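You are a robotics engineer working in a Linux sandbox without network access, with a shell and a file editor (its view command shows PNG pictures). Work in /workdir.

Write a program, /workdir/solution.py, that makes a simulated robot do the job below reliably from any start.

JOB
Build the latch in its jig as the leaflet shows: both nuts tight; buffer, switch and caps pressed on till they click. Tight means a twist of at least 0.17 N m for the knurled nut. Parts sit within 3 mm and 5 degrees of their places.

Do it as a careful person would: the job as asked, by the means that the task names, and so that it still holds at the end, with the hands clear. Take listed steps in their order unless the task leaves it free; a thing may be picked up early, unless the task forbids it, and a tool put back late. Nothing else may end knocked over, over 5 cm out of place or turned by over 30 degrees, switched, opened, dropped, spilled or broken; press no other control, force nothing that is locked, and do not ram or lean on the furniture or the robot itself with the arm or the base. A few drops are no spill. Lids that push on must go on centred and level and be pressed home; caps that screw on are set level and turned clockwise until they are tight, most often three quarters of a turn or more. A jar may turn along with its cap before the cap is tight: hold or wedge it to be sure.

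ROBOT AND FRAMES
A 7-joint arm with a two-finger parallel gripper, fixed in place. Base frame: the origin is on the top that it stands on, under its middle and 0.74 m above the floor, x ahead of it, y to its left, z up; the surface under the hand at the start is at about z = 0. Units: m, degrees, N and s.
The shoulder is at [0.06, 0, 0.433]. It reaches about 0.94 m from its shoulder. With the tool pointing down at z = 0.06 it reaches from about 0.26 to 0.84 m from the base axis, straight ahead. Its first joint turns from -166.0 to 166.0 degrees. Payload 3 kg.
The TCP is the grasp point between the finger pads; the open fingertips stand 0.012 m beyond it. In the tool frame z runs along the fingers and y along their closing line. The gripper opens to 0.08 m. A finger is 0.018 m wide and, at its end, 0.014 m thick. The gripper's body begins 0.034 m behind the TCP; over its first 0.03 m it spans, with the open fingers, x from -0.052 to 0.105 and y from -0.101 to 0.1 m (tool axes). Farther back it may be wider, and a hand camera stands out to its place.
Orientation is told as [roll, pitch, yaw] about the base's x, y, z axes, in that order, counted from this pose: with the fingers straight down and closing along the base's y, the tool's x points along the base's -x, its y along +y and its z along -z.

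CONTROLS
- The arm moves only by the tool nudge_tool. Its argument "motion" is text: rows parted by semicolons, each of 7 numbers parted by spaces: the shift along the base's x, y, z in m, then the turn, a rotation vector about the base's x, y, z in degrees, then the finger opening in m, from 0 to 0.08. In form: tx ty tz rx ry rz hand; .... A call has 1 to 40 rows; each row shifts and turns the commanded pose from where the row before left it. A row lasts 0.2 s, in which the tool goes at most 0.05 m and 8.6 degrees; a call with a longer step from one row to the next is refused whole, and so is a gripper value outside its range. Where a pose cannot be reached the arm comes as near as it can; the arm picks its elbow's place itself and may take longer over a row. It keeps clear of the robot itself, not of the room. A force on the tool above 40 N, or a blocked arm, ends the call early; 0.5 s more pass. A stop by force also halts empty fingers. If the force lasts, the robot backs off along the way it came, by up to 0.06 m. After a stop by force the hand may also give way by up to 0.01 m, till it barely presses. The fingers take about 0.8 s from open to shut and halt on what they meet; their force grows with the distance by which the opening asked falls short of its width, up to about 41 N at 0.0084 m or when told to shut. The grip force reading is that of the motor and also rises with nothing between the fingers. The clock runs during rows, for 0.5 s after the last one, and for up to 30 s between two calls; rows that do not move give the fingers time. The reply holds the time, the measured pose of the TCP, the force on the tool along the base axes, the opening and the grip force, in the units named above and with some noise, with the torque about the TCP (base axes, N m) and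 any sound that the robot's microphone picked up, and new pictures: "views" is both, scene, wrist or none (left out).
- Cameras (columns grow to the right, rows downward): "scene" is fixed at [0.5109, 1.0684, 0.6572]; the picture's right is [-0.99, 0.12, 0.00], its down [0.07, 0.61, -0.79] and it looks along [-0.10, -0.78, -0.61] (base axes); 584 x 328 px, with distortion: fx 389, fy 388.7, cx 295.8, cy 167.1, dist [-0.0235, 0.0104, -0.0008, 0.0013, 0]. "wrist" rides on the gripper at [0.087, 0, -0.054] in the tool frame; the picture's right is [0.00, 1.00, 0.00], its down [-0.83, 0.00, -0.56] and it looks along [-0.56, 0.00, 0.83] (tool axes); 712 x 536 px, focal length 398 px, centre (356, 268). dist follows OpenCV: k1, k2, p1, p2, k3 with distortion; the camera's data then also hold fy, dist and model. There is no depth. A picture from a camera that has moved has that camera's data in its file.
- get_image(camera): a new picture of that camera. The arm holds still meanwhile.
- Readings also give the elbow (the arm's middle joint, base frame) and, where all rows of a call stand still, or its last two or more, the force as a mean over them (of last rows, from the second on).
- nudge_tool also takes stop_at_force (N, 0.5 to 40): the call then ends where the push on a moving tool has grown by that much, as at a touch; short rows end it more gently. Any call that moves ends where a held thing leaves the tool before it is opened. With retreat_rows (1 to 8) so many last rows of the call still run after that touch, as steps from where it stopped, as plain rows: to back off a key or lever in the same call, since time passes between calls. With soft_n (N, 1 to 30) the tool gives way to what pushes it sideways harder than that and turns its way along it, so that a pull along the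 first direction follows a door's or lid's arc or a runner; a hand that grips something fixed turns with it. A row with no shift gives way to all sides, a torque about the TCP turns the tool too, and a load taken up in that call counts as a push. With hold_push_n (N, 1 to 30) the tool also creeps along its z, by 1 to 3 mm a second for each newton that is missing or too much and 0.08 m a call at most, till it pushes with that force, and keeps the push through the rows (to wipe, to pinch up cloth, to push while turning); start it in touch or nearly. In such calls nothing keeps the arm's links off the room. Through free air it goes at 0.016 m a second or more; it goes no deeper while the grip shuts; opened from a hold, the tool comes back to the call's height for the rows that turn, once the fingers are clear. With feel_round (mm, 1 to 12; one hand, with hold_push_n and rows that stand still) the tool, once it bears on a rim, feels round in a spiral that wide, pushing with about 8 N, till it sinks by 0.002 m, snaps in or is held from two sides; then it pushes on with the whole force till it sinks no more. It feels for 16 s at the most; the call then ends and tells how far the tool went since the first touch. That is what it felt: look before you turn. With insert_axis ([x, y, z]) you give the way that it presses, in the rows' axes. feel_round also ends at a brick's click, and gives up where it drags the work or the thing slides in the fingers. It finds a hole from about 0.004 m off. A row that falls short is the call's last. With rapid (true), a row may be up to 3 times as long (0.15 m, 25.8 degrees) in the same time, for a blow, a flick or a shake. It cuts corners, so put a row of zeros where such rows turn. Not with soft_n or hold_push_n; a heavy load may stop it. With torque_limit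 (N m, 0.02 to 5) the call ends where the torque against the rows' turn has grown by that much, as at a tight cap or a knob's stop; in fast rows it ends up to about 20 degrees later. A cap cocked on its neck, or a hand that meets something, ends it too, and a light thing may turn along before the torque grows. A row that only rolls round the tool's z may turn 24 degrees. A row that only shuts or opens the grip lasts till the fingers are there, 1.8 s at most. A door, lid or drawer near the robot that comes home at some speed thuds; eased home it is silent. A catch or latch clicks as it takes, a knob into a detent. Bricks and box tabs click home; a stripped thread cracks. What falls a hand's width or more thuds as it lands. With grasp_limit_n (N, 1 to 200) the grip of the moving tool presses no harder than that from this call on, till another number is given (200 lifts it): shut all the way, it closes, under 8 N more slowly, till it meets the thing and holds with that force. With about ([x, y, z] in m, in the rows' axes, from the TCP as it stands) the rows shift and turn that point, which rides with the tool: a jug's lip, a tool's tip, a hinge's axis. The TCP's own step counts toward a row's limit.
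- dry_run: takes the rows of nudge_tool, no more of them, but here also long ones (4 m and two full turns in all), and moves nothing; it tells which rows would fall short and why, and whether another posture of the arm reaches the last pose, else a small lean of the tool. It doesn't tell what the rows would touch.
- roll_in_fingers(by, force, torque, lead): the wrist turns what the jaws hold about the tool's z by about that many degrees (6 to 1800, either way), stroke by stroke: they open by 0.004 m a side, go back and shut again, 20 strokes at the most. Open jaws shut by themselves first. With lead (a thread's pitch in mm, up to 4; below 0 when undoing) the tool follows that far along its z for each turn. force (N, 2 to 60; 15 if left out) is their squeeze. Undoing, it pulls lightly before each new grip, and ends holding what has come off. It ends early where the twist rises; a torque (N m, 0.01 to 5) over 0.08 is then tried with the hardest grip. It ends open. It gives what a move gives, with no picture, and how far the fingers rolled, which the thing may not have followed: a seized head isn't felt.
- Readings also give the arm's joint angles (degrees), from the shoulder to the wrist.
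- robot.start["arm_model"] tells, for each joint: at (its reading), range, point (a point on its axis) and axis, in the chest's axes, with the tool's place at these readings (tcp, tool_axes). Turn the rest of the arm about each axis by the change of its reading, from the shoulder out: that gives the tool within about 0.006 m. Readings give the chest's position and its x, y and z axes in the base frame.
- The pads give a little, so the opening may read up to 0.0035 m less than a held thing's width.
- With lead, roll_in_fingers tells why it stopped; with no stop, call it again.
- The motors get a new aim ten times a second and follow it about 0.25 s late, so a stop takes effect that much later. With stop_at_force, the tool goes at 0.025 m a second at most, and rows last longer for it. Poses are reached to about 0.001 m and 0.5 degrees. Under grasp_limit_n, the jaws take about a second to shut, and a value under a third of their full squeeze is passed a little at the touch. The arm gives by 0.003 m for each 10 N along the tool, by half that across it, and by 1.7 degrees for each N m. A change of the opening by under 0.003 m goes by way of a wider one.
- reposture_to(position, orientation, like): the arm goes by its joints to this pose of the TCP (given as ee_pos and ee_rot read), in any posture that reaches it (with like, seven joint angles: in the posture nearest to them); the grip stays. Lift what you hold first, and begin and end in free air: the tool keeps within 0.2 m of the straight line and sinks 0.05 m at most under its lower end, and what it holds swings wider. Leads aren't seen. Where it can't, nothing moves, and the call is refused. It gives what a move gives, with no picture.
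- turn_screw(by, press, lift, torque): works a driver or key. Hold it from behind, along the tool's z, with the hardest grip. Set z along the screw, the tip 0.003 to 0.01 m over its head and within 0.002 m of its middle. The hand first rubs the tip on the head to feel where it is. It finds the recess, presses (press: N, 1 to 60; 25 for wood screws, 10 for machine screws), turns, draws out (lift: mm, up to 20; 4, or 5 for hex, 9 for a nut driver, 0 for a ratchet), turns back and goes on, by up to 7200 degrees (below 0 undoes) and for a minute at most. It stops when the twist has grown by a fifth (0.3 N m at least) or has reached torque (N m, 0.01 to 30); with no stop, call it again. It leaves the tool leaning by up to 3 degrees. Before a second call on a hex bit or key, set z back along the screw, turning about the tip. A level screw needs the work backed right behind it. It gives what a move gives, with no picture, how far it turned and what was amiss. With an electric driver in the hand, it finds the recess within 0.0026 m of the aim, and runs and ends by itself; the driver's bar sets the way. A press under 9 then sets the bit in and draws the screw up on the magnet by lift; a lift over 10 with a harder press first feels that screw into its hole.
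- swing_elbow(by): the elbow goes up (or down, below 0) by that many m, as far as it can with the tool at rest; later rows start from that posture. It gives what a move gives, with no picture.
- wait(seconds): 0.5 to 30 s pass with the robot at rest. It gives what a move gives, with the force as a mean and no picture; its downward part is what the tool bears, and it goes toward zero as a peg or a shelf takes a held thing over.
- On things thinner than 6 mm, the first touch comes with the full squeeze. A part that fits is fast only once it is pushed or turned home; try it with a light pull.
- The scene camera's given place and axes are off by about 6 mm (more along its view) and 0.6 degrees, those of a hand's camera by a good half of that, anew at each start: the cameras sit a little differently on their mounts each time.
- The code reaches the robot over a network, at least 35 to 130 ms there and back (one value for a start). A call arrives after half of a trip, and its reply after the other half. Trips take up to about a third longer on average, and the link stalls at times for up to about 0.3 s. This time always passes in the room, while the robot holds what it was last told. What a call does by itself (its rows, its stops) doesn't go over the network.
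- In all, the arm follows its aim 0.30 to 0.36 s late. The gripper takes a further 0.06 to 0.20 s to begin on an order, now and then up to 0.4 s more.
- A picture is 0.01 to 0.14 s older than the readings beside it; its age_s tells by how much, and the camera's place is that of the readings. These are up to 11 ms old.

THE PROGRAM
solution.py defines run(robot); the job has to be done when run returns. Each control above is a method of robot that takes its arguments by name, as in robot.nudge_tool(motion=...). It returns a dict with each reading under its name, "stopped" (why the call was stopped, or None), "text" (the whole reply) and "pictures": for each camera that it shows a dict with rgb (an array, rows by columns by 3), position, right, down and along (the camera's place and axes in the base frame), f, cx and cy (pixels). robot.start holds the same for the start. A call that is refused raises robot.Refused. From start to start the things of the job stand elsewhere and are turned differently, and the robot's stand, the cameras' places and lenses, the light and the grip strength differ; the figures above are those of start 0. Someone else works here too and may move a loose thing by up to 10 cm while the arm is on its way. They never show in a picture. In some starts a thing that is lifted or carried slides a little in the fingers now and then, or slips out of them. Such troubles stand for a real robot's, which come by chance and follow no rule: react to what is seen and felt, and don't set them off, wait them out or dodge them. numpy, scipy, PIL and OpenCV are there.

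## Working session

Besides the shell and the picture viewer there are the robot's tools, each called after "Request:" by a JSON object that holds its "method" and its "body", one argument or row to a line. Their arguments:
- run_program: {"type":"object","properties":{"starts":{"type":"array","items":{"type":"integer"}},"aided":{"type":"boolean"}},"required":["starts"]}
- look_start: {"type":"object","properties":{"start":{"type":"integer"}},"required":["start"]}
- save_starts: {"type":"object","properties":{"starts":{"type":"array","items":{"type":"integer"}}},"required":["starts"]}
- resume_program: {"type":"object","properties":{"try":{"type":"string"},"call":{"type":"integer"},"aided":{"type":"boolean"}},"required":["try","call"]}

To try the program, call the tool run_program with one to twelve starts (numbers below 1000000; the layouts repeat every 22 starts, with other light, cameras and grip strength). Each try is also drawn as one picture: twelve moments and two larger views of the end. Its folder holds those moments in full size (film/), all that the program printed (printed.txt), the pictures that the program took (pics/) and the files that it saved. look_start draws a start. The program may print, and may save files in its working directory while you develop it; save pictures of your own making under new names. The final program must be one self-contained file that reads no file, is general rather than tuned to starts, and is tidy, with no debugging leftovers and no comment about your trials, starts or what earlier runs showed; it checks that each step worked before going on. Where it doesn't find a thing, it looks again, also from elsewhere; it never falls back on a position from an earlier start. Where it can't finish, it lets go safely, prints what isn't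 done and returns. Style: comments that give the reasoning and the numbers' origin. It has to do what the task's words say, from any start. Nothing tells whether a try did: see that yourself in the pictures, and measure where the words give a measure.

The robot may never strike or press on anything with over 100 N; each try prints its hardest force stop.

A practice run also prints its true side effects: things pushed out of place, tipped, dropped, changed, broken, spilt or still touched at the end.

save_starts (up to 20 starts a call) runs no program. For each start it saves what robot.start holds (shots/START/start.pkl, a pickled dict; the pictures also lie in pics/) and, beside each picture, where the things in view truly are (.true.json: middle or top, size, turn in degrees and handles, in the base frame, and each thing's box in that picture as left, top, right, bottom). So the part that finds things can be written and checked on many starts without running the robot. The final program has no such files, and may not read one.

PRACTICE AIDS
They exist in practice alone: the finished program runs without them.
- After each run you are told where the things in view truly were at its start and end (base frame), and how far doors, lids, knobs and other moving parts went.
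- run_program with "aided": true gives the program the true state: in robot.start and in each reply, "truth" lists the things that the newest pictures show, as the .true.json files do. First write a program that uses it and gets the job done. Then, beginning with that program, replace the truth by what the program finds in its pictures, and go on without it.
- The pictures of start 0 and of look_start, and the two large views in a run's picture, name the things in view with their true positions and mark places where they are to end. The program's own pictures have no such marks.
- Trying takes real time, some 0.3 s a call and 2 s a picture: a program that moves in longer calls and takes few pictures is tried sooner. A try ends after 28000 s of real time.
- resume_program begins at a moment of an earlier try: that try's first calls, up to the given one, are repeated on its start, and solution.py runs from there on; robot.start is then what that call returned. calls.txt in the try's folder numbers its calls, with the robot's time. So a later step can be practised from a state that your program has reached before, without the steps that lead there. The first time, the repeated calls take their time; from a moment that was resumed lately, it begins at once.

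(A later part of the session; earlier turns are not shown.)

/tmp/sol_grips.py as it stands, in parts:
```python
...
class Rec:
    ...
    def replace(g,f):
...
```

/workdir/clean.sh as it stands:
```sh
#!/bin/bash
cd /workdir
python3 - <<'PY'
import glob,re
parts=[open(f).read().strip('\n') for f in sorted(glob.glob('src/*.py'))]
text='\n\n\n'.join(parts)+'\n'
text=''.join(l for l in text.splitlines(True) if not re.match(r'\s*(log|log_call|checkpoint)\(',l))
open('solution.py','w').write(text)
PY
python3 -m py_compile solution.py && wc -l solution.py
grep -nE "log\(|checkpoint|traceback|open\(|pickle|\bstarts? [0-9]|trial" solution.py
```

```bash
cd /workdir && python3 - <<'E'
import glob,os,re
pics={int(os.path.basename(f)[:3]) for f in glob.glob('runs/069_start120/pics/*wrist.png')}
rows=[l.split() for l in open('runs/069_start120/calls.txt')]
last=0;s=''
for r in rows:
    n,t,name=int(r[0]),float(r[1]),r[3]
    s+=f"{n}{name[0]}{'*' if n in pics else ''}:{t-last:.1f} "
    last=t
print(s)
E
```

```text
1n:1.0 2d:0.2 3n*:3.2 4d:0.7 5n:2.4 6d*:0.2 7n:2.0 8d*:0.3 9n:2.4 10d*:0.2 11n:3.0 12d:0.2 13n*:2.6 14d:0.3 15n*:2.6 16d:0.2 17n:2.2 18d*:0.3 19n:1.9 20d*:8.3 21n:3.6 22d:2.5 23n*:3.6 24d:2.2 25n:3.2 26d*:1.6 27n:1.4 28n:3.8 29n*:1.8 30n:1.7 31d:0.2 32n*:7.6 33n:2.9 34n*:4.5 35n:1.6 36n:1.2 37n*:2.2 38d:0.3 39n:2.6 40d:0.4 41n*:1.6 42n:2.7 43n:1.6 44n:1.5 45d:0.2 46n:2.4 47n:3.5 48n*:3.9 49n:1.0 50n:1.2 51n*:1.2 52n:2.6 53d*:1.0 54n:2.4 55d:1.3 56n*:1.6 57n:2.4 58n:1.6 59n*:1.5 60d:0.4 61n:3.2 62n:3.5 63n:2.7 64g:0.1 65n:3.1 66n:1.0 67n*:2.0 68n:1.3 69n:2.5 70d*:2.3 71n:2.6 72d*:2.8 73n:1.6 74n:2.8 75n*:1.6 76n:1.8 77d:2.2 78n*:4.4 79n:1.9 80n:6.8 81n:1.7 82n*:1.2 83n:2.6 84d:2.0 85n:2.3 86d:2.3 87n:1.6 88n*:2.4 89n:1.6 90n:1.8 91d*:1.7 92n:2.2 93n*:1.9 94n:8.8 95n:1.4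 96n*:1.4 97n:1.2 98n:2.6 99d*:0.3 100n:2.4 101d:0.6 102n:1.6 103n:2.4 104n:1.8 105n:1.6 106d*:0.2 107n:3.2 108n*:3.0 109n:4.6 110n:1.7 111n*:1.2 112n:2.4 113d*:0.5 114n:2.4 115d:0.8 116n:1.6 117n*:2.7 118n:1.6 119n:1.6 120d:0.2 121n:6.2 122n:2.8 123n:6.0 124n*:1.9 125n:1.2 126n*:2.4 127d:2.7 128n*:2.2 129d:2.4 130n:1.6 131n*:2.1 132n:1.6 133n:1.8 134d*:1.9 135n:2.4 136n:2.7 137n:2.7 138g:0.2 139n:15.6 140n*:1.2 141n:1.2 142n*:1.1 143n:2.4 144d:0.7 145n*:5.0 146d:0.8 147n*:1.6 148n:2.2 149n:1.5 150n*:1.6 151d:3.7 152n:3.2 153n:2.8 154n:2.2 155n:1.4 156n*:1.4 157n:1.4 158d:2.5 159n*:1.8 160d:2.8 161n*:1.6 162n:2.1 163n*:1.6 164n:1.5 165d:2.1 166n:2.5 167n*:3.0 168n:3.9 169n:1.9 170n*:1.2 171n:2.4 172d:0.7 173n:2.0 174d:0.7 175n:1.5 176n*:2.4 177n:1.6 178n*:1.5 179d:0.4 180n*:2.0 181n:1.7 182n*:8.8 183n:1.4 184n:1.7 185n:1.2 186n*:2.6 187d:0.8 188n:2.0 189d:0.8 190n:1.6 191n:2.3 192n:1.8 193n:1.6 194d*:0.5 195n:1.8 196n*:1.8 197n:9.0 198n*:1.4 199n:1.2 200n:2.6 201d*:0.2 202n:3.8 203d:0.5 204n:1.5 205n:2.7 206n:1.6 207n*:1.8 208d:0.2 209n*:6.0 210n:2.3 211n*:2.5 212g:0.1 213n:10.3 214n*:1.4 215n:1.4 216n:1.1 217n*:2.2 218d:0.6 219n:3.4 220d:0.9 221n:1.6 222n:2.2 223n:1.6 224n*:1.5 225d:1.9 226n*:2.4 227n:3.1 228n*:2.1 229n:1.2 230n*:1.2 231n:1.4 232d:0.6 233n*:1.6 234d:0.6 235n:1.6 236n:2.1 237n:1.6 238n:1.5 239d*:0.5 240n:3.4 241n*:2.3 242n:2.6 243g*:0.2 244n:6.0 245n*:1.7 246n:1.2 247n:2.0 248d*:0.3 249n:5.4 250n:2.4 251n:1.4 252n*:1.3 253n:1.8 254n:1.0 255n:3.4 256n:1.7 257n*:3.8 258n:1.3 259n*:1.1 260n:1.0 261n:3.4 262n*:1.7 263n:3.8 264n*:1.3 265n:1.9 266n:0.9 267n*:3.4 268n:1.7 269n:3.8 270n:1.3 271n:1.2 272n:1.0 273n:3.4 274n*:1.2 275n:3.8 276n*:1.2 277n:1.9 278n:1.0 279n*:3.4 280n:1.7 281n:3.8 282n*:1.2 283n:1.9 284n:1.0 285n*:3.4 286n:1.7 287n:3.8 288n:1.3 289n*:1.2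 290n:1.0 291n:7.5 292n:1.4 293n:3.8 294n*:1.3 295n:1.4 296n:1.0 297n:7.7 298n:1.4 299n:3.8 300n*:1.3 301n:1.2 302n:1.0 303n:1.0 304n:1.0 305n:1.0 306n*:1.0 307n:1.0 308n:0.9 309n:1.0 310n:1.0 311n:1.0 312n:1.0 313n*:1.0 314n:1.0 315n:1.0 316n:1.0 317n:1.0 318n:1.0 319n*:1.0 320n:1.0 321n:1.0 322n:0.9 323n:1.0 324n:1.0 325n:1.0 326n*:1.0 327n:1.0 328n:1.0 329n:1.0 330n:1.0 331n:1.0 332n*:1.0 333n:1.0 334n:1.0 335n:1.0 336n:0.9 337n:1.0 338n*:1.0 339n:1.0 340n:1.0 341n:1.0 342n:1.0 343n:1.0 344n:1.0 345n*:1.0 346n:1.0 347n:1.6 348n:2.3 349n:1.2 350n:1.4 351n:1.0 352n:1.0 353n:1.0 354n:1.0 355n:1.0 356n:1.0 357n:1.0 358n:1.0 359n:1.0 360n:1.0 361n:1.0 362n:1.0 363n:0.9 364n:1.0 365n:1.0 366n:1.0 367n:2.0 368n:0.9 369n:1.0 370n:1.0 371n:1.0 372n:1.0 373n:1.0 374n:1.9 375n:1.0 376n:1.0 377n:1.0 378n:1.0 379n:1.0 380n:1.0 381n:1.0 382n:1.0 383n:1.0 384n:1.0 385n:0.9 386n:1.0 387n:1.1 388n:1.0 389n:1.1 390n:1.0 391n:1.0 392n:1.0 393n:1.0 394n:0.9 395n*:1.0 396n:1.9 397n:1.1 398n:1.4 399d:0.6 400n:3.3 401d:0.9 402n:1.6 403n:2.1 404n:1.6 405n:1.8 406d:0.5 407n:2.8 408n:2.3 409n:3.4 410n:1.4 411n:1.2 412n:2.0 413d:0.3 414n:3.8 415n:2.4 416n:1.4 417n:1.2 418n:1.2 419n:1.0 420n:3.4 421n:1.2 422n:3.8 423n:1.3 424n:1.2 425n:1.0 426n:3.4 427n:1.4 428n:3.8 429n:1.3 430n:1.2 431n:1.0 432n:4.3 433n:2.3 434n:3.8 435n:1.3 436n:1.4 437n:1.0 438n:3.4 439n:1.9 440n:3.8 441n:1.3 442n:1.2 443n:1.0 444n:4.3 445n:2.6 446n:3.8 447n:1.3 448n:1.2 449n*:1.0 450n:3.4 451n*:1.2 452n:3.7 453n*:1.3 454n:1.2 455n:1.0 456n*:3.4 457n:1.4 458n:3.8 459n:1.3 460n:1.2 461n:1.0 462n*:7.7 463n:1.4 464n:3.8 465n:1.3 466n*:1.2 467n:1.0 468n:1.0 469n:1.4 470n:1.4 471n:1.3 472n*:1.2 473n:1.0 474n:1.0 475n:1.0 476n:1.0 477n:1.0 478n*:1.0 479n:1.0 480n:1.0 481n:1.0 482n:0.9 483n:1.0 484n:1.0 485n*:1.0 486n:1.0 487n:1.0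 488n:1.0 489n:1.0 490n:1.0 491n*:1.0 492n:1.0 493n:1.0 494n:1.0 495n:1.0 496n:1.0 497n*:0.9 498n:1.0 499n:1.0 500n:1.0 501n:1.0 502n:1.0 503n*:1.0 504n:1.0 505n:1.0 506n:1.0 507n:1.0 508n:1.0 509n:0.9 510n*:1.0 511n:1.0 512n:1.0 513n:1.0 514n:1.0 515n:1.0 516n*:1.0 517n:1.0 518n:1.6 519n:2.2 520n:1.3 521n:1.2 522n*:1.0 523n:1.0 524n:1.0 525n:1.0 526n:0.9 527n:1.0 528n:1.0 529n:1.0 530n:1.0 531n:1.0 532n:1.0 533n:1.0 534n:1.0 535n:1.0 536n:1.0 537n:1.0 538n:1.0 539n:1.0 540n:1.0 541n:1.0 542n:0.9 543n:1.0 544n:1.0 545n:1.0 546n:1.0 547n:1.0 548n:1.0 549n:1.0 550n:1.0 551n:1.0 552n:1.0 553n:1.0 554n:1.0 555n:0.9 556n:1.0 557n:1.0 558n:1.0 559n:1.0 560n:1.0 561n:1.0 562n:1.0 563n:1.0 564n:1.0 565n:1.0 566n:1.0 567n:1.4 568n:2.2 569n:1.3 570n:1.1 571n:1.0 572n*:1.0 573n:1.0 574n:1.0 575n:1.0 576n:1.0 577n:1.0 578n:1.0 579n:1.0 580n:1.0 581n:0.9 582n:1.0 583n:1.0 584n:1.0 585n:1.0 586n:1.0 587n:1.0 588n:1.0 589n:1.0 590n:1.0 591n:1.0 592n:1.0 593n:1.0 594n:1.0 595n:1.0 596n:1.0 597n:0.9 598n:1.0 599n:1.0 600n:1.0 601n:1.0 602n:1.0 603n:1.0 604n:1.0 605n:1.0 606n:1.0 607n:1.0 608n:1.0 609n:0.9 610n:1.0 611n:2.0 612n:1.0 613n:1.0 614n:0.9 615n:1.0 616n:2.4 617n:1.2 618n:1.4 619d:0.6 620n:3.5 621d:0.8 622n*:1.6 623n:3.0 624n:1.5 625n:1.7 626d:1.1 627n:3.0 628n:3.0 629n:2.0 630n:1.4 631n:1.2 632n:1.6 633d:0.2 634n:1.8 635d:0.3 636n:1.6 637n:2.8 638n:1.3 639n:1.7 640n:1.8 641d:0.1 642n:4.0 643n:2.4 644n:4.2 645n:1.7 646n:1.1 647n:2.3 648s:2.6 649d:0.1 650n:2.2 651d:0.8 652n:1.6 653n:2.2 654n:1.6 655n:1.8 656d:0.7 657n:2.9 658n:2.8 659n:3.6 660n:2.0 661n:2.0 662n:1.0 663n:1.8 664n:1.2 665n:2.2 666d:0.9 667n:3.0 668d:0.9 669n:1.6 670n:2.3 671n:1.8 672n:1.7 673d:0.6 674n:3.0 675n*:2.4 676n:2.6 677g*:0.1 678n:3.5 679n:1.0 680n*:1.2 681n:1.2 682n:2.2 683n*:1.1 684n:1.2 685n:1.0 686d:0.1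 687n:1.6 
```

```bash
cd /workdir && cat src/k_build.py
```

```text
# ---------------------------------------------------------------------------------------------
# Building the latch
# ---------------------------------------------------------------------------------------------

# Twists in N m: what the job asks for, what one pass must show (it is good to about 0.012), and where
# the turning ends. With a weak grip the pads slip on the knurl short of SURELY_TIGHT; the mean of several passes then counts.
TIGHT, SURELY_TIGHT, FIRM = 0.17, 0.21, 0.27
THREAD = 6.0        # a nut that is only set on its stud rests this far above its seat (by touch)


class Step:
    def __init__(self, kind, place, level, pin_top, press=False):
        self.kind, self.place, self.press = kind, place, press
        self.level = level                  # of the part's foot, over the jig's deck
        self.entry = pin_top - level        # how far above its seat it meets what it goes onto
        self.wording = f"{'press on' if press else 'screw down' if kind is NUT else 'put in'} the {kind.name}"


# The leaflet's steps. The levels add up the parts below: plate 3, flange 2, claw 9, sleeve 20, cover 3, lever 3.
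STEPS = [Step(BACK, (0, 0), 0, 9),
         Step(SWITCH, np.mean(SWITCH_PINS, 0), 3, 11, press=True), Step(BUFFER, BUFFER_PIN, 3, 11, press=True),
         Step(BUSH, PIVOTS[0], 3, 34.3), Step(BUSH, PIVOTS[1], 3, 37.3),
         Step(FORK, PIVOTS[0], 5, 22.5), Step(CATCH, PIVOTS[1], 5, 22.5),
         *[Step(SPRING, p, 14, 22.5) for p in PIVOTS], *[Step(SLEEVE, p, 3, 37.3) for p in STUDS],
         Step(COVER, (0, 0), 23, 37.3), *[Step(NUT, p, 26 + THREAD, 37.3) for p in STUDS],
         Step(RELEASE, PIVOTS[1], 26, 37.3),
         Step(CAP, PIVOTS[0], 26, 34.3, press=True), Step(CAP, PIVOTS[1], 29, 37.3, press=True)]


class Builder(Handler):
    def __init__(self, robot):
        super().__init__(robot)
        self.done = 0               # how many of the steps
        self.flaws = []             # what is left to do on parts that are in place

    def goal_of(self, step):
        """Where a part is to be let go."""
        fitted = self.room.fitted
        plate = fitted[0].at if fitted else shifted(self.room.jig, z=DECK)
        goal = plate @ pose(*step.place, step.level)
        if step.kind is RELEASE:
            pawl = next(thing for thing in fitted if thing.kind is CATCH)
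            goal = pose(*goal[:3, 3], yaw_of(pawl.at))
        return goal

    def track_plate(self, view):
        """The back plate has 0.8 mm of play on its dowels and shifts as parts are pushed on."""
        if self.room.fitted:
            plate = self.room.fitted[0]
            screens = self.room.latch(but=plate) + [(self.held.kind.shape, view.tool @ self.held.at)]
            fit = Fit([view], BACK.shape, plate.at, (0.5, 0.5, 0, 0, 0, 0.5), reaches=(4, 3, 2, 2), screens=screens)
            log('  plate', (inv(self.room.jig) @ fit.at)[:2, 3], round(yaw_of(inv(self.room.jig) @ fit.at), 2), round(fit.support, 2), fit.count)
            if fit.support > 0.5 and fit.count > 60:
                move = fit.at @ inv(plate.at)
                for thing in self.room.fitted:
                    thing.at = move @ thing.at

    def height_over(self, goal):
        return (self.arm.tool @ self.held.at - goal)[2, 3]

    def distance_from(self, goal):
        return np.linalg.norm((self.arm.tool @ self.held.at - goal)[:2, 3])

    def seat(self, step):
        """Lowers the held part onto its pins. Returns its goal, as last measured."""
        arm, grip, goal = self.arm, self.grasp.grip, self.goal_of(step)
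        clear = self.room.clear_height() - goal[2, 3]
        for _, tool, early in self.deliveries(step.kind, self.held.at, grip, goal, self.room.cloud(), arm.tool)[:8]:
            if self.travel(shifted(tool, z=clear), then=[tool]):
                break
        else:
            raise Trouble(f"the {step.kind.name} cannot be brought to its place")
        turned, view = inv(goal) @ tool @ self.held.at, self.check_grip()
        if view is None:
            raise Trouble(f"the {step.kind.name} does not sit in the fingers as it should")
        self.track_plate(view)
        goal = self.goal_of(step)
        tool = goal @ turned @ inv(self.held.at)
        log('over', stance_of(tool), 'early', early, 'room', round(clearance(shifted(tool, z=early), grip.width, self.room.cloud()), 1), arm.reply['joint angles'])
        arm.clicked = False
        arm.lower(shifted(tool, z=step.entry + 4), 3, TOUCH)
        arm.lower(shifted(tool, z=early or -3), 1, TOUCH)
        log('seat', 'err', (arm.tool - tool)[:3, 3], turn_between(tool, arm.tool), arm.reply['force'], 'height', round(self.height_over(goal), 1))
        checkpoint(self, 'seat ' + step.kind.name)
        allowed = 4 if step.press else early + 1.5
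        if self.height_over(goal) > allowed:
            self.check_grip(self.room.latch())
        if self.height_over(goal) > allowed:
            if not arm.follow([arm.aim] * 3, hold_push_n=15 if step.press else 8, feel_round=3, insert_axis=[0, 0, -1]):
                arm.give_way()          # it felt round till its time was up, and the aim is still out on the spiral
            height = self.height_over(goal)
            log('felt', 'err (tool axes)', (inv(tool) @ arm.tool)[:3, 3], 'height', round(height, 1))
            # The feeling round also ends where a finger meets a wall, or the part sinks beside its pin.
            if height > allowed + 2.5 or self.distance_from(goal) > (2 if step.press and height > allowed else 4):
                self.doubt = goal[:3, 3]        # its twin may be there already
                raise Trouble(f"the {step.kind.name} did not go on")
            if early > max(height, 0):
                arm.rise(early - height, 2)     # back to where the fingers have room to open
                log('back up', round(self.height_over(goal), 1), arm.reply['force'])
            if step.kind.period and not step.press:
                # The hand is left to one side, and each millimetre of that turns the pawl by 3 degrees.
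                arm.follow([shifted(tool, z=max(height, early))] * 3, stop_at_force=2 * TOUCH)
                log('centred', (inv(tool) @ arm.tool)[:3, 3], arm.reply['force'])
        return goal

    def press(self):
        """Pushes ever harder until there is a click. Returns whether there was one."""
        arm = self.arm
        for force in (8, 12, 16, 22, 28):
            if arm.clicked:
                break
            arm.follow([arm.aim] * 6, hold_push_n=force)
            log('press', force, arm.tool[2, 3], arm.reply['force'], arm.clicked)
        # The arm gives by 0.3 mm a newton; it would jump forward by that much when the fingers open.
        # A light push is kept, as even half a millimetre of lift can pull the part off its catch.
        arm.rise(0.3 * arm.reply["force"][2] - 1)
        return arm.clicked

    def press_again(self, thing):
        """Presses on a fitted part with the shut fingertips. Returns whether it clicked."""
        arm, cloud = self.arm, self.room.cloud(but=thing)
        tools = [thing.at @ pose(x, y, thing.kind.shape.high[2] + FINGERTIP, yaw) @ DOWN
                 for x, y in itertools.product((0, -3, 3), repeat=2) for yaw in range(0, 360, 15)]
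        tool = max(filter(within_reach, tools), key=lambda tool: clearance(tool, 0, cloud), default=None)
        arm.clicked = False
        if tool is not None and clearance(tool, 0, cloud) > -0.5 and self.travel(shifted(tool, z=LIFT), 0, look=False):
            arm.lower(shifted(tool, z=-3), 1, TOUCH)
            self.press()
            arm.rise(LIFT)
        log('pressed again', thing.kind.name, arm.clicked)
        return arm.clicked

    def mend(self, _):
        """Presses home a part that is off its catch; after a pop, most likely the one nearest to the hand."""
        if self.arm.popped is not None:
            pressed = [thing for thing, step in zip(self.room.fitted, STEPS) if step.press]
            pressed.sort(key=lambda thing: np.linalg.norm(thing.middle - self.arm.popped))
            if pressed and not any(self.press_again(thing) for thing in pressed):
                self.flaws.append(f"press the {pressed[0].kind.name} home")
            self.arm.popped = None

    def put_in(self, step):
        """Puts the held part in its place. Returns it as it is then seen there, or None if it is not."""
        kind, latch = step.kind, self.room.latch
        goal = self.seat(step)
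        if step.press and not self.press():
            self.check_grip(latch())
            log('no click', self.distance_from(goal), self.height_over(goal), lean_of(self.arm.tool @ self.held.at))
            if self.distance_from(goal) > 2 or lean_of(self.arm.tool @ self.held.at) > 5:
                raise Trouble(f"the {kind.name} did not click")
            # It is jammed on its pin and would lift the plate, so it is left for the fingertips to press home.
            self.arm.give_way()
            self.arm.popped = goal[:3, 3]
        at = self.arm.tool @ self.held.at
        self.let_go(self.arm.width + 4, self.room.clear_height() - goal[2, 3] + 15, look=True)
        # The camera looks aslant, so a part that has stuck on its way down shows as one that is off its pin.
        view = self.look()
        at = Fit([view], kind.shape, pose(*at[:2, 3], goal[2, 3], yaw_of(at)), (1, 1, 0, 0, 0, 3 if kind.period else 0),
                 reaches=(4, 3, 2, 2), screens=latch()).at
        thing = Thing(kind, at, likeness([view, view], kind, at, latch()))
        log('placed', kind.name, (inv(goal) @ at)[:2, 3], round(yaw_of(inv(goal) @ at), 2), 'like', round(thing.score, 2), self.arm.reply['time'])
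        if step.press or thing.score > BARELY_LIKE and thing.sits_at(goal):
            return thing
        self.doubt = thing.middle
        return None

    def fit(self, step):
        """Gets a part into its place, by way of as many handlings as it takes to stand it up and to get at it."""
        for _ in range(12):
            goal = self.goal_of(step)
            thing = self.locate(step.kind, goal)
            if thing.sits_at(goal) and not step.press:
                self.room.loose.remove(thing)
            else:
                thing = self.fetch(thing, goal) and self.put_in(step)
            if thing:
                self.room.fitted.append(thing)
                checkpoint(self, step.kind.name)
                return
        raise Hopeless(f"the {step.kind.name} could not be put in its place")

    def free_spins(self, tool, opening):
        """The longest range through which the hand can turn at this pose."""
        place, cloud = stance_of(tool)[:3], self.room.cloud()
        tools = {spin: tool_at(np.r_[place, spin, 0, 0]) for spin in range(-90, 181, 10)}
        runs = itertools.groupby(tools, lambda spin: within_reach(tools[spin]) and clearance(tools[spin], opening, cloud) > 0)
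        spins = max((list(run) for free, run in runs if free), key=len, default=[])
        if len(spins) < 6:
            raise Trouble("there is no room to turn the nut")
        return spins[0], spins[-1]

    def nut_height(self, goal, expected):
        """How far above its seat the nut between the open fingers stands."""
        view, heights = self.look(), np.arange(-2, THREAD + 3, 0.1)
        scores = view.edge_scores(NUT.shape, shifted(goal, z=expected), np.array([shifted(goal, z=z) for z in heights]))
        return heights[np.argmax(scores - 0.005 * np.abs(heights - expected))]

    def tighten(self, room):
        """Turns on in small steps with the full grip, by at most `room` degrees. Returns the greatest
        twist, which comes and goes every 30 degrees once the pads ride over the knurl."""
        arm, twists, greatest = self.arm, [0.0, 0.0], 0.0
        arm.set_fingers(0)
        for _ in range(int(min(room, 90) / 2)):
            arm.roll(2)
            twists.append(arm.twist)
            greatest = max(greatest, np.mean(twists[-3:]))
            if greatest > FIRM:
                break
        log('   twists', round(greatest, 3), arm.reply['grasp_force'], [int(round(100 * t)) for t in twists[2:]])
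        return greatest

    def screw_down(self, step):
        """Runs the nut down in strokes with a light grip, whose pads slip before the thread can come
        to harm, measures its height after each, and tightens it once it has met the cover."""
        arm, grip, nut, goal = self.arm, NUT.grips[0], self.room.fitted[-1], shifted(self.goal_of(step), z=-THREAD)
        loose, light = grip.width + 4, grip.width - 4         # 4 mm short of the width is about half the full grip
        home, height = goal @ tool_on(grip, 0), (nut.at - goal)[2, 3]
        low, high = self.free_spins(home, loose)
        home = tool_at(np.r_[stance_of(home)[:3], high, 0, 0])
        if not self.travel(shifted(home, z=25), loose, look=False):
            raise Trouble("the nut cannot be reached")
        arm.lower(shifted(home, z=height), 3, TOUCH)
        resists, twists = False, []
        for _ in range(25):
            arm.roll(stance_of(arm.aim)[3] - high, look=True)
            height = self.nut_height(goal, height)
            nut.at = shifted(goal, z=max(height, 0))
            log('stroke', 'height', round(height, 2), 'off', (arm.tool - home)[:3, 3], arm.reply['time'], arm.reply['joint angles'])
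            checkpoint(self, 'stroke')
            # The nut draws the hand to itself; how far off the aim is only shows after a move with open fingers.
            arm.lower(shifted(home, z=max(height, 0)), 3, TOUCH)
            if resists and height < 0.8:
                twists.append(self.tighten(high - low))
                seated = [twist for twist in twists if twist > 0.7 * TIGHT]
                if twists[-1] > SURELY_TIGHT or len(seated) == 5:
                    if twists[-1] <= SURELY_TIGHT and np.mean(seated[1:]) < TIGHT + 0.005:
                        self.flaws.append("make sure that the nuts are tight, as the pads slip on them")
                    self.let_go(loose, 25)
                    return
            else:
                arm.set_fingers(light)
                # The hand presses lightly until the thread has surely caught.
                arm.rise(-0.8 if height > THREAD - 1 else -0.3)
                resists = bool(arm.roll(stance_of(arm.aim)[3] - low, 22 if height > 1.6 else 8, torque_limit=0.08)) or height < 0.1
                log('  turned', resists, round(stance_of(arm.tool)[3]), arm.reply['force'], arm.reply['wrist_torque'], round(arm.width, 1), arm.reply['grasp_force'])
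            arm.set_fingers(loose)
        raise Trouble("the nut did not get tight")

    def recover(self, goal=None):
        """Gets the hand clear and empty after something has gone wrong."""
        arm, room = self.arm, self.room
        arm.set_fingers(arm.opening)        # gives them time to shut, if they have lost the part
        if self.held and not self.grasp.grip.fills(arm.width):
            self.held, self.doubt = None, arm.tool[:3, 3]
        if not self.held:
            arm.set_fingers(max(arm.opening, arm.width + 4))
        if room.jig is not None and room.over_jig(arm.tool[:3, 3]):
            arm.give_way()                  # a part that binds on a pin would lift the plate
            arm.rise(max(0.0, room.clear_height() + 25 - arm.tool[2, 3]), 4)
        if self.held:
            self.set_aside(goal)

    def insist(self, action, step, attempts):
        for attempt in range(attempts):
            try:
                if attempt:
                    self.recover(self.goal_of(step))
                return action(step)
            except SETBACKS as setback:
                log('TROUBLE', setback, self.arm.tool[:3, 3], self.arm.width, '' if isinstance(setback, Trouble) else 'CRASH ' + traceback.format_exc())
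                checkpoint(self, 'trouble')
                if attempt == attempts - 1 or isinstance(setback, Hopeless):
                    raise

    def build(self):
        for step in STEPS[self.done:]:
            self.insist(self.fit, step, 8)
            if step.kind is NUT:
                self.insist(self.screw_down, step, 3)
            self.insist(self.mend, step, 2)
            self.done += 1

    def withdraw(self):
        """Leaves the hand empty and well above the work."""
        arm = self.arm
        try:
            self.recover()
        except Trouble:
            # With no better place for it, a part is set down on whatever is under it.
            if self.held:
                arm.lower(shifted(arm.aim, z=-apply(arm.tool, self.held.corners)[:, 2].min()), 1, TOUCH)
                self.let_go(arm.width + 4, LIFT)
        if arm.tool[2, 3] < 150:
            self.travel(shifted(arm.aim, z=150 - arm.aim[2, 3]), look=False)
```

```bash
cd /workdir && cat > solution.py <<'E'
def run(robot):
    s = robot.start
    print({k: s.get(k) for k in ("time", "stopped", "force", "wrist_torque", "ee_pos", "ee_rot", "grip_width", "joint angles", "elbow")})
E
```

```text
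(no output)
```

Request:
{"method": "resume_program", "body": {
  "try": "069_start120",
  "call": 367
}}

```text
start 120: the program ran to its end; ended at 718 s after 0 calls; force stops 1, the hardest at 40 N; side effects: latch nut1 is still touched; picture: runs/071_start120/film.png
truly, at the start (base frame, m): back plate middle [0.745, 0.217, 0.019], turned 70.0 degrees; forked claw middle [0.586, 0.02, 0.005], turned -145.0 degrees; pawl middle [0.376, 0.172, 0.014], turned 31.0 degrees; flanged bush middle [0.443, 0.243, 0.01], turned -110.0 degrees; coil spring middle [0.251, -0.164, 0.004], turned -178.0 degrees; spacer sleeve middle [0.48, 0.197, 0.01], turned -150.0 degrees; flanged bush middle [0.418, 0.316, 0.01], turned -90.0 degrees; coil spring middle [0.516, 0.008, 0.004], turned 163.0 degrees; spacer sleeve middle [0.502, 0.253, 0.01], turned -104.0 degrees; cover plate middle [0.33, -0.221, 0.01], turned -122.0 degrees; release lever middle [0.278, 0.035, 0.011], turned 149.0 degrees; rubber buffer middle [0.431, 0.077, 0.008], turned -58.0 degrees; sensor switch middle [0.685, 0.37, 0.008], turned 32.0 degrees; knurled nut middle [0.274, 0.181, 0.008], turned -93.0 degrees; push cap middle [0.378, 0.098, 0.007], turned -57.0 degrees; knurled nut middle [0.285, -0.056, 0.008], turned -160.0 degrees
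truly, at the end (base frame, m): back plate middle [0.552, 0.155, 0.039], turned -135.0 degrees; forked claw middle [0.559, 0.171, 0.029], turned -136.0 degrees; spacer sleeve middle [0.601, 0.192, 0.033], turned -95.0 degrees; cover plate middle [0.551, 0.155, 0.053], turned -136.0 degrees; release lever middle [0.278, 0.035, 0.011], turned 149.0 degrees; sensor switch middle [0.58, 0.207, 0.031], turned 44.0 degrees; knurled nut middle [0.274, 0.181, 0.008], turned -93.0 degrees; push cap middle [0.378, 0.098, 0.007], turned -57.0 degrees; knurled nut middle [0.601, 0.192, 0.053], turned -163.0 degrees; push cap middle [0.321, 0.275, 0.007], turned 81.0 degrees; leaflet middle [0.747, -0.074, 0.133], turned -140.0 degrees
{'time': 718.4, 'stopped': None, 'force': [-1.0, -0.6, -0.7], 'wrist_torque': [-0.02, 0.01, 0.05], 'ee_pos': [0.5997, 0.1924, 0.0676], 'ee_rot': [0.0, 0.1, 166.5], 'grip_width': 0.0241, 'joint angles': [-21.6, 54.8, 38.3, 112.2, -60.2, 35.7, -108.9], 'elbow': [0.3534, -0.0599, 0.5595]}
```

```bash
cd /workdir && cp final_068.py solution.py && md5sum solution.py && sed -n 176,200p runs/070_start120/log.txt | cut -c1-220; python3 - <<'E'
import glob,os,cv2,numpy as np
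rows=[l.split() for l in open('runs/069_start120/calls.txt')]
# picture numbers leave out the dry runs
k=0;num={}
for r in rows:
    if r[3]!='dry_run': k+=1; num[k]=int(r[0])
fs=sorted(glob.glob('runs/069_start120/pics/*wrist.png'))
L=[(int(os.path.basename(f)[:3]),f) for f in fs]
print([n for n,f in L][:140])
print(open(L[30][1].replace('.png','.json')).read()[:400])
E
```

```text
838d9ea50e460cd0b69abb5956048859  solution.py
[211] checkpoint trouble
[219]   stray cover plate (array([551.12, 155.29,  53.  ]), 0, 0.0)
[219]   stray cover plate (array([ 330.41, -219.74,   10.  ]), 0, 0.78)
[219] examined cover plate [ 410. -196.  170.] 3 (array([ 330.4, -219.8,   10. ]), 0, 0.78, True)
[221] approach cover plate False True [375.75 -38.33  17.    95.73  -0.    -0.  ] 3.0 11.0 [-45.7, 28.0, -0.4, 152.4, -35.4, -0.5, -68.0]
[221]   seen cover plate [ 0.33  0.55 -0.  ] [-0.   -0.    0.03] 0.87
[223] approach cover plate True True [375.66 -38.23  17.    95.66  -0.    -0.  ] 3.0 11.0 [-39.4, 36.9, -6.1, 148.6, -35.6, -6.5, -66.3]
[223]   seen cover plate [-0.05 -0.21 -0.  ] [ 0.   -0.   -0.03] 0.82
[224]   at grasp [0.14 0.77 0.4 ] None
[225] shut 2.9 3.0 21.0 [-0.2, 0.0, -0.2] middle [ 3.06 27.6   7.41] moved [-0.08  0.1  -0.  ] [-0.  -0.  -0.2] 0.68
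[228]   grip 2.9 [0.   0.25 0.  ] moved [-0.08 -0.12 -0.36] [ 0.42  0.31 -0.34] 0.79
[228]   plate [ 0.13 -1.51] 0.6 0.79 124
[228] over [530.56  15.21  60.    30.22   0.67  -0.09] early 0.0 room 6.8 [-7.3, 39.0, 18.0, 125.3, -33.7, 20.2, -6.8]
[230] seat err [-0.38 -0.06 14.4 ] [ 0.11 -0.01  0.27] [0.2, -0.7, -1.6] height 14.4
[230] checkpoint seat cover plate
[231]   grip 2.9 [0. 0. 0.] moved [-0.04 -0.02 -0.07] [ 0.04 -0.01 -0.02] 0.77
[232]    resync [ 1.1   1.83 -0.82]
[233]    gave way [0. 7.] [-3.2, 2.7, 0.5]
[234]    gave way [-3.2  2.7] [1.1, 3.4, -0.4]
[235]    gave way [1.1 3.4] [-0.3, -0.3, -0.2]
[235] felt err (tool axes) [ 0.2  -2.75  1.38] height -0.4
[236] centred [ 0.1  -0.54 -0.5 ] [3.7, -1.6, -2.2]
[239] placed cover plate [-0.14  0.63] -0.45 like 0.72 533.8
[239] checkpoint cover plate
[241] approach knurled nut False False [231.5  -13.66  22.61  33.66  -6.65   9.99] 24 32.0 [-1.1, 21.7, -17.3, 167.3, -47.9, 1.8, 10.5]
[0, 3, 6, 8, 10, 13, 15, 18, 20, 23, 26, 29, 32, 34, 37, 41, 48, 51, 53, 56, 59, 67, 70, 72, 75, 78, 82, 88, 91, 93, 96, 99, 106, 108, 111, 113, 117, 124, 126, 128, 131, 134, 140, 142, 145, 147, 150, 156, 159, 161, 163, 167, 170, 176, 178, 180, 182, 186, 194, 196, 198, 201, 207, 209, 211, 214, 217, 224, 226, 228, 230, 233, 239, 241, 243, 245, 248, 252, 257, 259, 262, 264, 267, 274, 276, 279, 282, 285, 289, 294, 300, 306, 313, 319, 326, 332, 338, 345, 395, 449, 451, 453, 456, 462, 466, 472, 478, 485, 491, 497, 503, 510, 516, 522, 572, 622, 675, 677, 680, 683, 690, 692, 695, 698, 703, 706, 708, 710, 714, 722, 724, 726, 728, 731, 734, 739]
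{"position": [0.3376, 0.3454, 0.0744], "right": [0.3453, 0.9385, 0.0011], "down": [0.776, -0.2861, 0.562], "along": [0.5278, -0.1932, -0.8272], "f": 398.1, "cx": 356.0, "cy": 268.0, "age_s": 0.076}
```

```bash
cd /workdir && cat > solution.py <<'E'
def run(robot):
    s = robot.start
    print({k: s.get(k) for k in ("time", "stopped", "force", "wrist_torque", "ee_pos", "ee_rot", "grip_width")})
E
uptime; ps aux --sort=-%cpu | head -4 | cut -c1-150
```

```text
 05:46:27 up 17:26,  0 users,  load average: 0.03, 0.02, 0.01
USER       PID %CPU %MEM    VSZ   RSS TTY      STAT START   TIME COMMAND
root         1  0.5  0.3  67832 14568 ?        S<Ll Dec22   5:50 /process_api --firecracker-init --addr 0.0.0.0:2024 --max-ws-buffer-size 32768 --bloc
root     13393  0.1  0.0      0     0 ?        I    05:45   0:00 [kdamond.0]
```

Request:
{"method": "resume_program", "body": {
  "try": "069_start120",
  "call": 213
}}

```text
start 120: the program ran to its end; ended at 468 s after 0 calls; force stops 1, the hardest at 40 N; side effects: latch cover is still touched; picture: runs/072_start120/film.png
truly, at the start (base frame, m): back plate middle [0.745, 0.217, 0.019], turned 70.0 degrees; forked claw middle [0.586, 0.02, 0.005], turned -145.0 degrees; pawl middle [0.376, 0.172, 0.014], turned 31.0 degrees; flanged bush middle [0.443, 0.243, 0.01], turned -110.0 degrees; coil spring middle [0.251, -0.164, 0.004], turned -178.0 degrees; spacer sleeve middle [0.48, 0.197, 0.01], turned -150.0 degrees; flanged bush middle [0.418, 0.316, 0.01], turned -90.0 degrees; coil spring middle [0.516, 0.008, 0.004], turned 163.0 degrees; spacer sleeve middle [0.502, 0.253, 0.01], turned -104.0 degrees; cover plate middle [0.33, -0.221, 0.01], turned -122.0 degrees; release lever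 middle [0.278, 0.035, 0.011], turned 149.0 degrees; rubber buffer middle [0.431, 0.077, 0.008], turned -58.0 degrees; sensor switch middle [0.685, 0.37, 0.008], turned 32.0 degrees; knurled nut middle [0.274, 0.181, 0.008], turned -93.0 degrees; push cap middle [0.378, 0.098, 0.007], turned -57.0 degrees; knurled nut middle [0.285, -0.056, 0.008], turned -160.0 degrees
truly, at the end (base frame, m): back plate middle [0.551, 0.156, 0.039], turned -135.0 degrees; forked claw middle [0.559, 0.172, 0.029], turned -136.0 degrees; pawl middle [0.534, 0.137, 0.039], turned -135.0 degrees; flanged bush middle [0.534, 0.13, 0.033], turned -96.0 degrees; spacer sleeve middle [0.499, 0.122, 0.033], turned -160.0 degrees; cover plate middle [0.551, 0.156, 0.054], turned -135.0 degrees; release lever middle [0.278, 0.035, 0.011], turned 149.0 degrees; sensor switch middle [0.579, 0.207, 0.031], turned 45.0 degrees; knurled nut middle [0.274, 0.181, 0.008], turned -93.0 degrees; push cap middle [0.378, 0.098, 0.007], turned -57.0 degrees; knurled nut middle [0.285, -0.056, 0.008], turned -160.0 degrees; push cap middle [0.321, 0.275, 0.007], turned 81.0 degrees; leaflet middle [0.747, -0.074, 0.133], turned -140.0 degrees
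{'time': 467.6, 'stopped': 'stopped in row 3: it sank and bears again, or is held from two sides; the commanded pose is now the measured one', 'force': [-1.1, 0.2, -1.6], 'wrist_torque': [0.01, -0.06, -0.02], 'ee_pos': [0.5722, 0.1374, 0.059], 'ee_rot': [3.0, -0.6, 45.0], 'grip_width': 0.003}
```

```bash
cd /workdir && cp final_068.py solution.py && md5sum solution.py
```

```text
838d9ea50e460cd0b69abb5956048859  solution.py
```

```bash
cd /workdir && cat > solution.py <<'E'
def run(robot):
    s = robot.start
    print({k: s.get(k) for k in ("time", "stopped", "force", "wrist_torque", "ee_pos", "ee_rot", "grip_width")})
E
```

```text
(no output)
```

Request:
{"method": "resume_program", "body": {
  "try": "069_start120",
  "call": 139
}}

```text
start 120: the program ran to its end; ended at 308 s after 0 calls; force stops 1, the hardest at 40 N; side effects: latch switch is still touched; latch spring1 is still touched; picture: runs/073_start120/film.png
truly, at the start (base frame, m): back plate middle [0.745, 0.217, 0.019], turned 70.0 degrees; forked claw middle [0.586, 0.02, 0.005], turned -145.0 degrees; pawl middle [0.376, 0.172, 0.014], turned 31.0 degrees; flanged bush middle [0.443, 0.243, 0.01], turned -110.0 degrees; coil spring middle [0.251, -0.164, 0.004], turned -178.0 degrees; spacer sleeve middle [0.48, 0.197, 0.01], turned -150.0 degrees; flanged bush middle [0.418, 0.316, 0.01], turned -90.0 degrees; coil spring middle [0.516, 0.008, 0.004], turned 163.0 degrees; spacer sleeve middle [0.502, 0.253, 0.01], turned -104.0 degrees; cover plate middle [0.33, -0.221, 0.01], turned -122.0 degrees; release lever middle [0.278, 0.035, 0.011], turned 149.0 degrees; rubber buffer middle [0.431, 0.077, 0.008], turned -58.0 degrees; sensor switch middle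 [0.685, 0.37, 0.008], turned 32.0 degrees; knurled nut middle [0.274, 0.181, 0.008], turned -93.0 degrees; push cap middle [0.378, 0.098, 0.007], turned -57.0 degrees; knurled nut middle [0.285, -0.056, 0.008], turned -160.0 degrees
truly, at the end (base frame, m): back plate middle [0.552, 0.156, 0.039], turned -135.0 degrees; forked claw middle [0.56, 0.171, 0.029], turned -136.0 degrees; pawl middle [0.534, 0.137, 0.039], turned -135.0 degrees; flanged bush middle [0.535, 0.13, 0.033], turned -96.0 degrees; spacer sleeve middle [0.48, 0.197, 0.01], turned -150.0 degrees; flanged bush middle [0.573, 0.174, 0.033], turned 19.0 degrees; coil spring middle [0.574, 0.175, 0.04], turned -161.0 degrees; spacer sleeve middle [0.502, 0.253, 0.01], turned -104.0 degrees; cover plate middle [0.33, -0.221, 0.01], turned -122.0 degrees; release lever middle [0.278, 0.035, 0.011], turned 149.0 degrees; rubber buffer middle [0.567, 0.147, 0.031], turned -71.0 degrees; sensor switch middle [0.58, 0.207, 0.031], turned 44.0 degrees; knurled nut middle [0.274, 0.181, 0.008], turned -93.0 degrees; push cap middle [0.378, 0.098, 0.007], turned -57.0 degrees; push cap middle [0.321, 0.275, 0.007], turned 81.0 degrees; leaflet middle [0.747, -0.074, 0.133], turned -140.0 degrees
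{'time': 308.4, 'stopped': 'stopped in row 3: the force on the tool passed its limit at 40 N (the readings are from after the stop); the commanded pose is now the measured one', 'force': [-1.8, -0.7, 0.3], 'wrist_torque': [0.04, -0.01, -0.03], 'ee_pos': [0.5752, 0.1742, 0.0509], 'ee_rot': [0.5, 1.7, -27.3], 'grip_width': 0.018}
```

```bash
cd /workdir && cp final_068.py solution.py && md5sum solution.py
```

```text
838d9ea50e460cd0b69abb5956048859  solution.py
```

```bash
cd /workdir && ./clean.sh >/dev/null; md5sum solution.py runs/069_start120/solution.py
```

```text
838d9ea50e460cd0b69abb5956048859  solution.py
838d9ea50e460cd0b69abb5956048859  runs/069_start120/solution.py
```

Request:
{"method": "run_program", "body": {
  "starts": [126,127,128,129,130]
}}

```text
start 126: the program ran to its end; ended at 1313 s after 678 calls; force stops 0; side effects: none; picture: runs/074_start126/film.png
truly, at the start (base frame, m): back plate middle [0.193, 0.105, 0.019], turned 140.0 degrees; forked claw middle [0.371, -0.367, 0.005], turned 146.0 degrees; pawl middle [0.556, -0.204, 0.014], turned -16.0 degrees; flanged bush middle [0.429, 0.057, 0.01], turned 23.0 degrees; coil spring middle [0.308, 0.041, 0.004], turned -105.0 degrees; spacer sleeve middle [0.463, 0.017, 0.01], turned 46.0 degrees; flanged bush middle [0.496, -0.013, 0.01], turned 140.0 degrees; coil spring middle [0.236, -0.147, 0.004], turned 123.0 degrees; spacer sleeve middle [0.281, -0.091, 0.01], turned 31.0 degrees; cover plate middle [0.542, -0.454, 0.01], turned 81.0 degrees; release lever middle [0.644, -0.248, 0.011], turned 166.0 degrees; sensor switch middle [0.535, -0.081, 0.008], turned 76.0 degrees; knurled nut middle [0.6, -0.115, 0.008], turned 138.0 degrees; push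 cap middle [0.338, -0.218, 0.007], turned -171.0 degrees; knurled nut middle [0.78, -0.407, 0.008], turned 116.0 degrees; push cap middle [0.215, -0.041, 0.007], turned -22.0 degrees
truly, at the end (base frame, m): back plate middle [0.41, -0.085, 0.039], turned -45.0 degrees; forked claw middle [0.395, -0.077, 0.029], turned -45.0 degrees; pawl middle [0.429, -0.102, 0.039], turned -45.0 degrees; cover plate middle [0.41, -0.085, 0.053], turned -45.0 degrees; release lever middle [0.446, -0.101, 0.056], turned -45.0 degrees; knurled nut middle [0.374, -0.035, 0.053], turned 116.0 degrees; push cap middle [0.436, -0.102, 0.057], turned -177.0 degrees; knurled nut middle [0.444, -0.136, 0.053], turned 96.0 degrees; push cap middle [0.392, -0.064, 0.054], turned -67.0 degrees; leaflet middle [0.661, 0.079, 0.133], turned -34.0 degrees
The latch is built: both nuts are tight and all four clicks were heard.

start 127: the program ran to its end; ended at 1315 s after 845 calls; force stops 0; side effects: none; picture: runs/074_start127/film.png
truly, at the start (base frame, m): back plate middle [0.444, 0.365, 0.019], turned 41.0 degrees; forked claw middle [0.483, -0.095, 0.005], turned 31.0 degrees; pawl middle [0.258, -0.074, 0.014], turned 177.0 degrees; flanged bush middle [0.687, 0.4, 0.01], turned -169.0 degrees; coil spring middle [0.389, 0.248, 0.004], turned 156.0 degrees; spacer sleeve middle [0.749, 0.421, 0.01], turned 17.0 degrees; flanged bush middle [0.583, 0.102, 0.01], turned -62.0 degrees; coil spring middle [0.278, 0.16, 0.004], turned -46.0 degrees; spacer sleeve middle [0.713, 0.294, 0.01], turned 44.0 degrees; cover plate middle [0.358, 0.086, 0.01], turned 98.0 degrees; release lever middle [0.21, 0.208, 0.011], turned 132.0 degrees; rubber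 buffer middle [0.323, 0.237, 0.008], turned 166.0 degrees; sensor switch middle [0.603, 0.505, 0.008], turned -24.0 degrees; knurled nut middle [0.398, -0.065, 0.008], turned 110.0 degrees; push cap middle [0.711, 0.347, 0.007], turned 67.0 degrees; knurled nut middle [0.319, -0.131, 0.008], turned 123.0 degrees
truly, at the end (base frame, m): back plate middle [0.552, 0.226, 0.039], turned -135.0 degrees; forked claw middle [0.559, 0.241, 0.029], turned -135.0 degrees; pawl middle [0.535, 0.207, 0.039], turned -136.0 degrees; cover plate middle [0.551, 0.226, 0.053], turned -136.0 degrees; release lever middle [0.535, 0.19, 0.056], turned -136.0 degrees; knurled nut middle [0.601, 0.263, 0.053], turned 119.0 degrees; push cap middle [0.573, 0.244, 0.054], turned 42.0 degrees; knurled nut middle [0.5, 0.193, 0.053], turned 138.0 degrees; push cap middle [0.534, 0.2, 0.057], turned 97.0 degrees; leaflet middle [0.799, 0.029, 0.133], turned -147.0 degrees
The latch is built: both nuts are tight and all four clicks were heard.

start 128: the program ran to its end; ended at 1021 s after 542 calls; force stops 0; side effects: none; picture: runs/074_start128/film.png
truly, at the start (base frame, m): back plate middle [0.834, 0.34, 0.019], turned 131.0 degrees; forked claw middle [0.363, 0.046, 0.005], turned -11.0 degrees; pawl middle [0.208, -0.121, 0.014], turned -46.0 degrees; flanged bush middle [0.323, 0.339, 0.01], turned -115.0 degrees; coil spring middle [0.352, 0.294, 0.004], turned 55.0 degrees; spacer sleeve middle [0.585, 0.345, 0.01], turned -58.0 degrees; flanged bush middle [0.411, 0.399, 0.01], turned -51.0 degrees; coil spring middle [0.195, 0.114, 0.004], turned -114.0 degrees; spacer sleeve middle [0.466, 0.361, 0.01], turned 41.0 degrees; cover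 plate middle [0.394, -0.148, 0.01], turned -92.0 degrees; release lever middle [0.245, 0.311, 0.011], turned 59.0 degrees; rubber buffer middle [0.597, 0.137, 0.008], turned -52.0 degrees; sensor switch middle [0.554, 0.134, 0.008], turned 128.0 degrees; knurled nut middle [0.2, 0.02, 0.008], turned 80.0 degrees; push cap middle [0.657, 0.329, 0.007], turned 23.0 degrees; knurled nut middle [0.471, 0.083, 0.008], turned 147.0 degrees
truly, at the end (base frame, m): back plate middle [0.481, 0.226, 0.039], turned -135.0 degrees; forked claw middle [0.488, 0.241, 0.029], turned -135.0 degrees; pawl middle [0.463, 0.207, 0.039], turned -134.0 degrees; cover plate middle [0.481, 0.226, 0.053], turned -135.0 degrees; release lever middle [0.464, 0.19, 0.056], turned -135.0 degrees; sensor switch middle [0.508, 0.277, 0.031], turned -135.0 degrees; knurled nut middle [0.429, 0.193, 0.053], turned 36.0 degrees; push cap middle [0.464, 0.2, 0.057], turned 13.0 degrees; knurled nut middle [0.53, 0.263, 0.053], turned 132.0 degrees; push cap middle [0.502, 0.244, 0.054], turned 164.0 degrees; leaflet middle [0.715, 0.023, 0.133], turned -142.0 degrees
The latch is built: both nuts are tight and all four clicks were heard.

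start 129: the program ran to its end; ended at 1010 s after 563 calls; force stops 0; side effects: none; picture: runs/074_start129/film.png
truly, at the start (base frame, m): back plate middle [0.773, 0.267, 0.019], turned -116.0 degrees; forked claw middle [0.222, -0.088, 0.005], turned 23.0 degrees; pawl middle [0.433, 0.253, 0.014], turned 143.0 degrees; flanged bush middle [0.669, 0.153, 0.01], turned -4.0 degrees; coil spring middle [0.321, 0.163, 0.004], turned 165.0 degrees; spacer sleeve middle [0.844, 0.119, 0.01], turned -30.0 degrees; flanged bush middle [0.57, 0.375, 0.01], turned -95.0 degrees; coil spring middle [0.583, 0.01, 0.004], turned 150.0 degrees; spacer sleeve middle [0.673, 0.326, 0.01], turned 169.0 degrees; cover plate middle [0.45, -0.009, 0.01], turned -157.0 degrees; release lever middle [0.332, -0.146, 0.011], turned 162.0 degrees; rubber buffer middle [0.642, 0.273, 0.008], turned 87.0 degrees; sensor switch middle [0.652, 0.442, 0.008], turned 124.0 degrees; knurled nut middle [0.372, 0.064, 0.008], turned 32.0 degrees; push cap middle [0.726, 0.329, 0.007], turned -136.0 degrees; knurled nut middle [0.324, -0.055, 0.008], turned -172.0 degrees
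truly, at the end (base frame, m): back plate middle [0.552, 0.156, 0.039], turned -135.0 degrees; forked claw middle [0.559, 0.171, 0.029], turned -135.0 degrees; pawl middle [0.534, 0.137, 0.039], turned -135.0 degrees; spacer sleeve middle [0.601, 0.192, 0.033], turned 179.0 degrees; cover plate middle [0.552, 0.156, 0.053], turned -135.0 degrees; release lever middle [0.536, 0.121, 0.056], turned -135.0 degrees; sensor switch middle [0.579, 0.207, 0.031], turned 45.0 degrees; knurled nut middle [0.601, 0.192, 0.053], turned 14.0 degrees; push cap middle [0.534, 0.13, 0.057], turned 152.0 degrees; knurled nut middle [0.5, 0.123, 0.053], turned 176.0 degrees; push cap middle [0.573, 0.174, 0.054], turned -158.0 degrees; leaflet middle [0.685, -0.143, 0.133], turned -151.0 degrees
The latch is built: both nuts are tight and all four clicks were heard.

start 130: the program ran to its end; ended at 1125 s after 587 calls; force stops 0; side effects: none; picture: runs/074_start130/film.png
truly, at the start (base frame, m): back plate middle [0.353, 0.618, 0.019], turned -67.0 degrees; forked claw middle [0.388, 0.445, 0.005], turned 42.0 degrees; pawl middle [0.139, 0.397, 0.014], turned -16.0 degrees; flanged bush middle [0.141, 0.541, 0.01], turned -50.0 degrees; coil spring middle [0.237, 0.234, 0.004], turned 118.0 degrees; spacer sleeve middle [0.122, 0.246, 0.01], turned -123.0 degrees; flanged bush middle [0.211, 0.35, 0.01], turned 34.0 degrees; coil spring middle [0.195, 0.196, 0.004], turned 124.0 degrees; spacer sleeve middle [0.197, 0.456, 0.01], turned -95.0 degrees; cover plate middle [0.393, 0.149, 0.01], turned 105.0 degrees; release lever middle [0.027, 0.261, 0.011], turned 164.0 degrees; rubber buffer middle [0.154, 0.214, 0.008], turned -1.0 degrees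; sensor switch middle [0.267, 0.672, 0.008], turned -74.0 degrees; knurled nut middle [0.256, 0.164, 0.008], turned -2.0 degrees; push cap middle [0.069, 0.502, 0.007], turned -132.0 degrees; knurled nut middle [0.245, -0.059, 0.008], turned -150.0 degrees
truly, at the end (base frame, m): back plate middle [0.28, 0.4, 0.039], turned -90.0 degrees; forked claw middle [0.275, 0.416, 0.029], turned -90.0 degrees; pawl middle [0.282, 0.374, 0.039], turned -90.0 degrees; cover plate middle [0.28, 0.4, 0.053], turned -90.0 degrees; release lever middle [0.294, 0.363, 0.056], turned -90.0 degrees; sensor switch middle [0.263, 0.456, 0.031], turned -90.0 degrees; knurled nut middle [0.267, 0.34, 0.053], turned -51.0 degrees; push cap middle [0.286, 0.37, 0.057], turned 103.0 degrees; knurled nut middle [0.289, 0.461, 0.053], turned -153.0 degrees; push cap middle [0.282, 0.428, 0.054], turned 52.0 degrees; leaflet middle [0.559, 0.418, 0.133], turned -92.0 degrees
The latch is built: both nuts are tight and all four clicks were heard.
```

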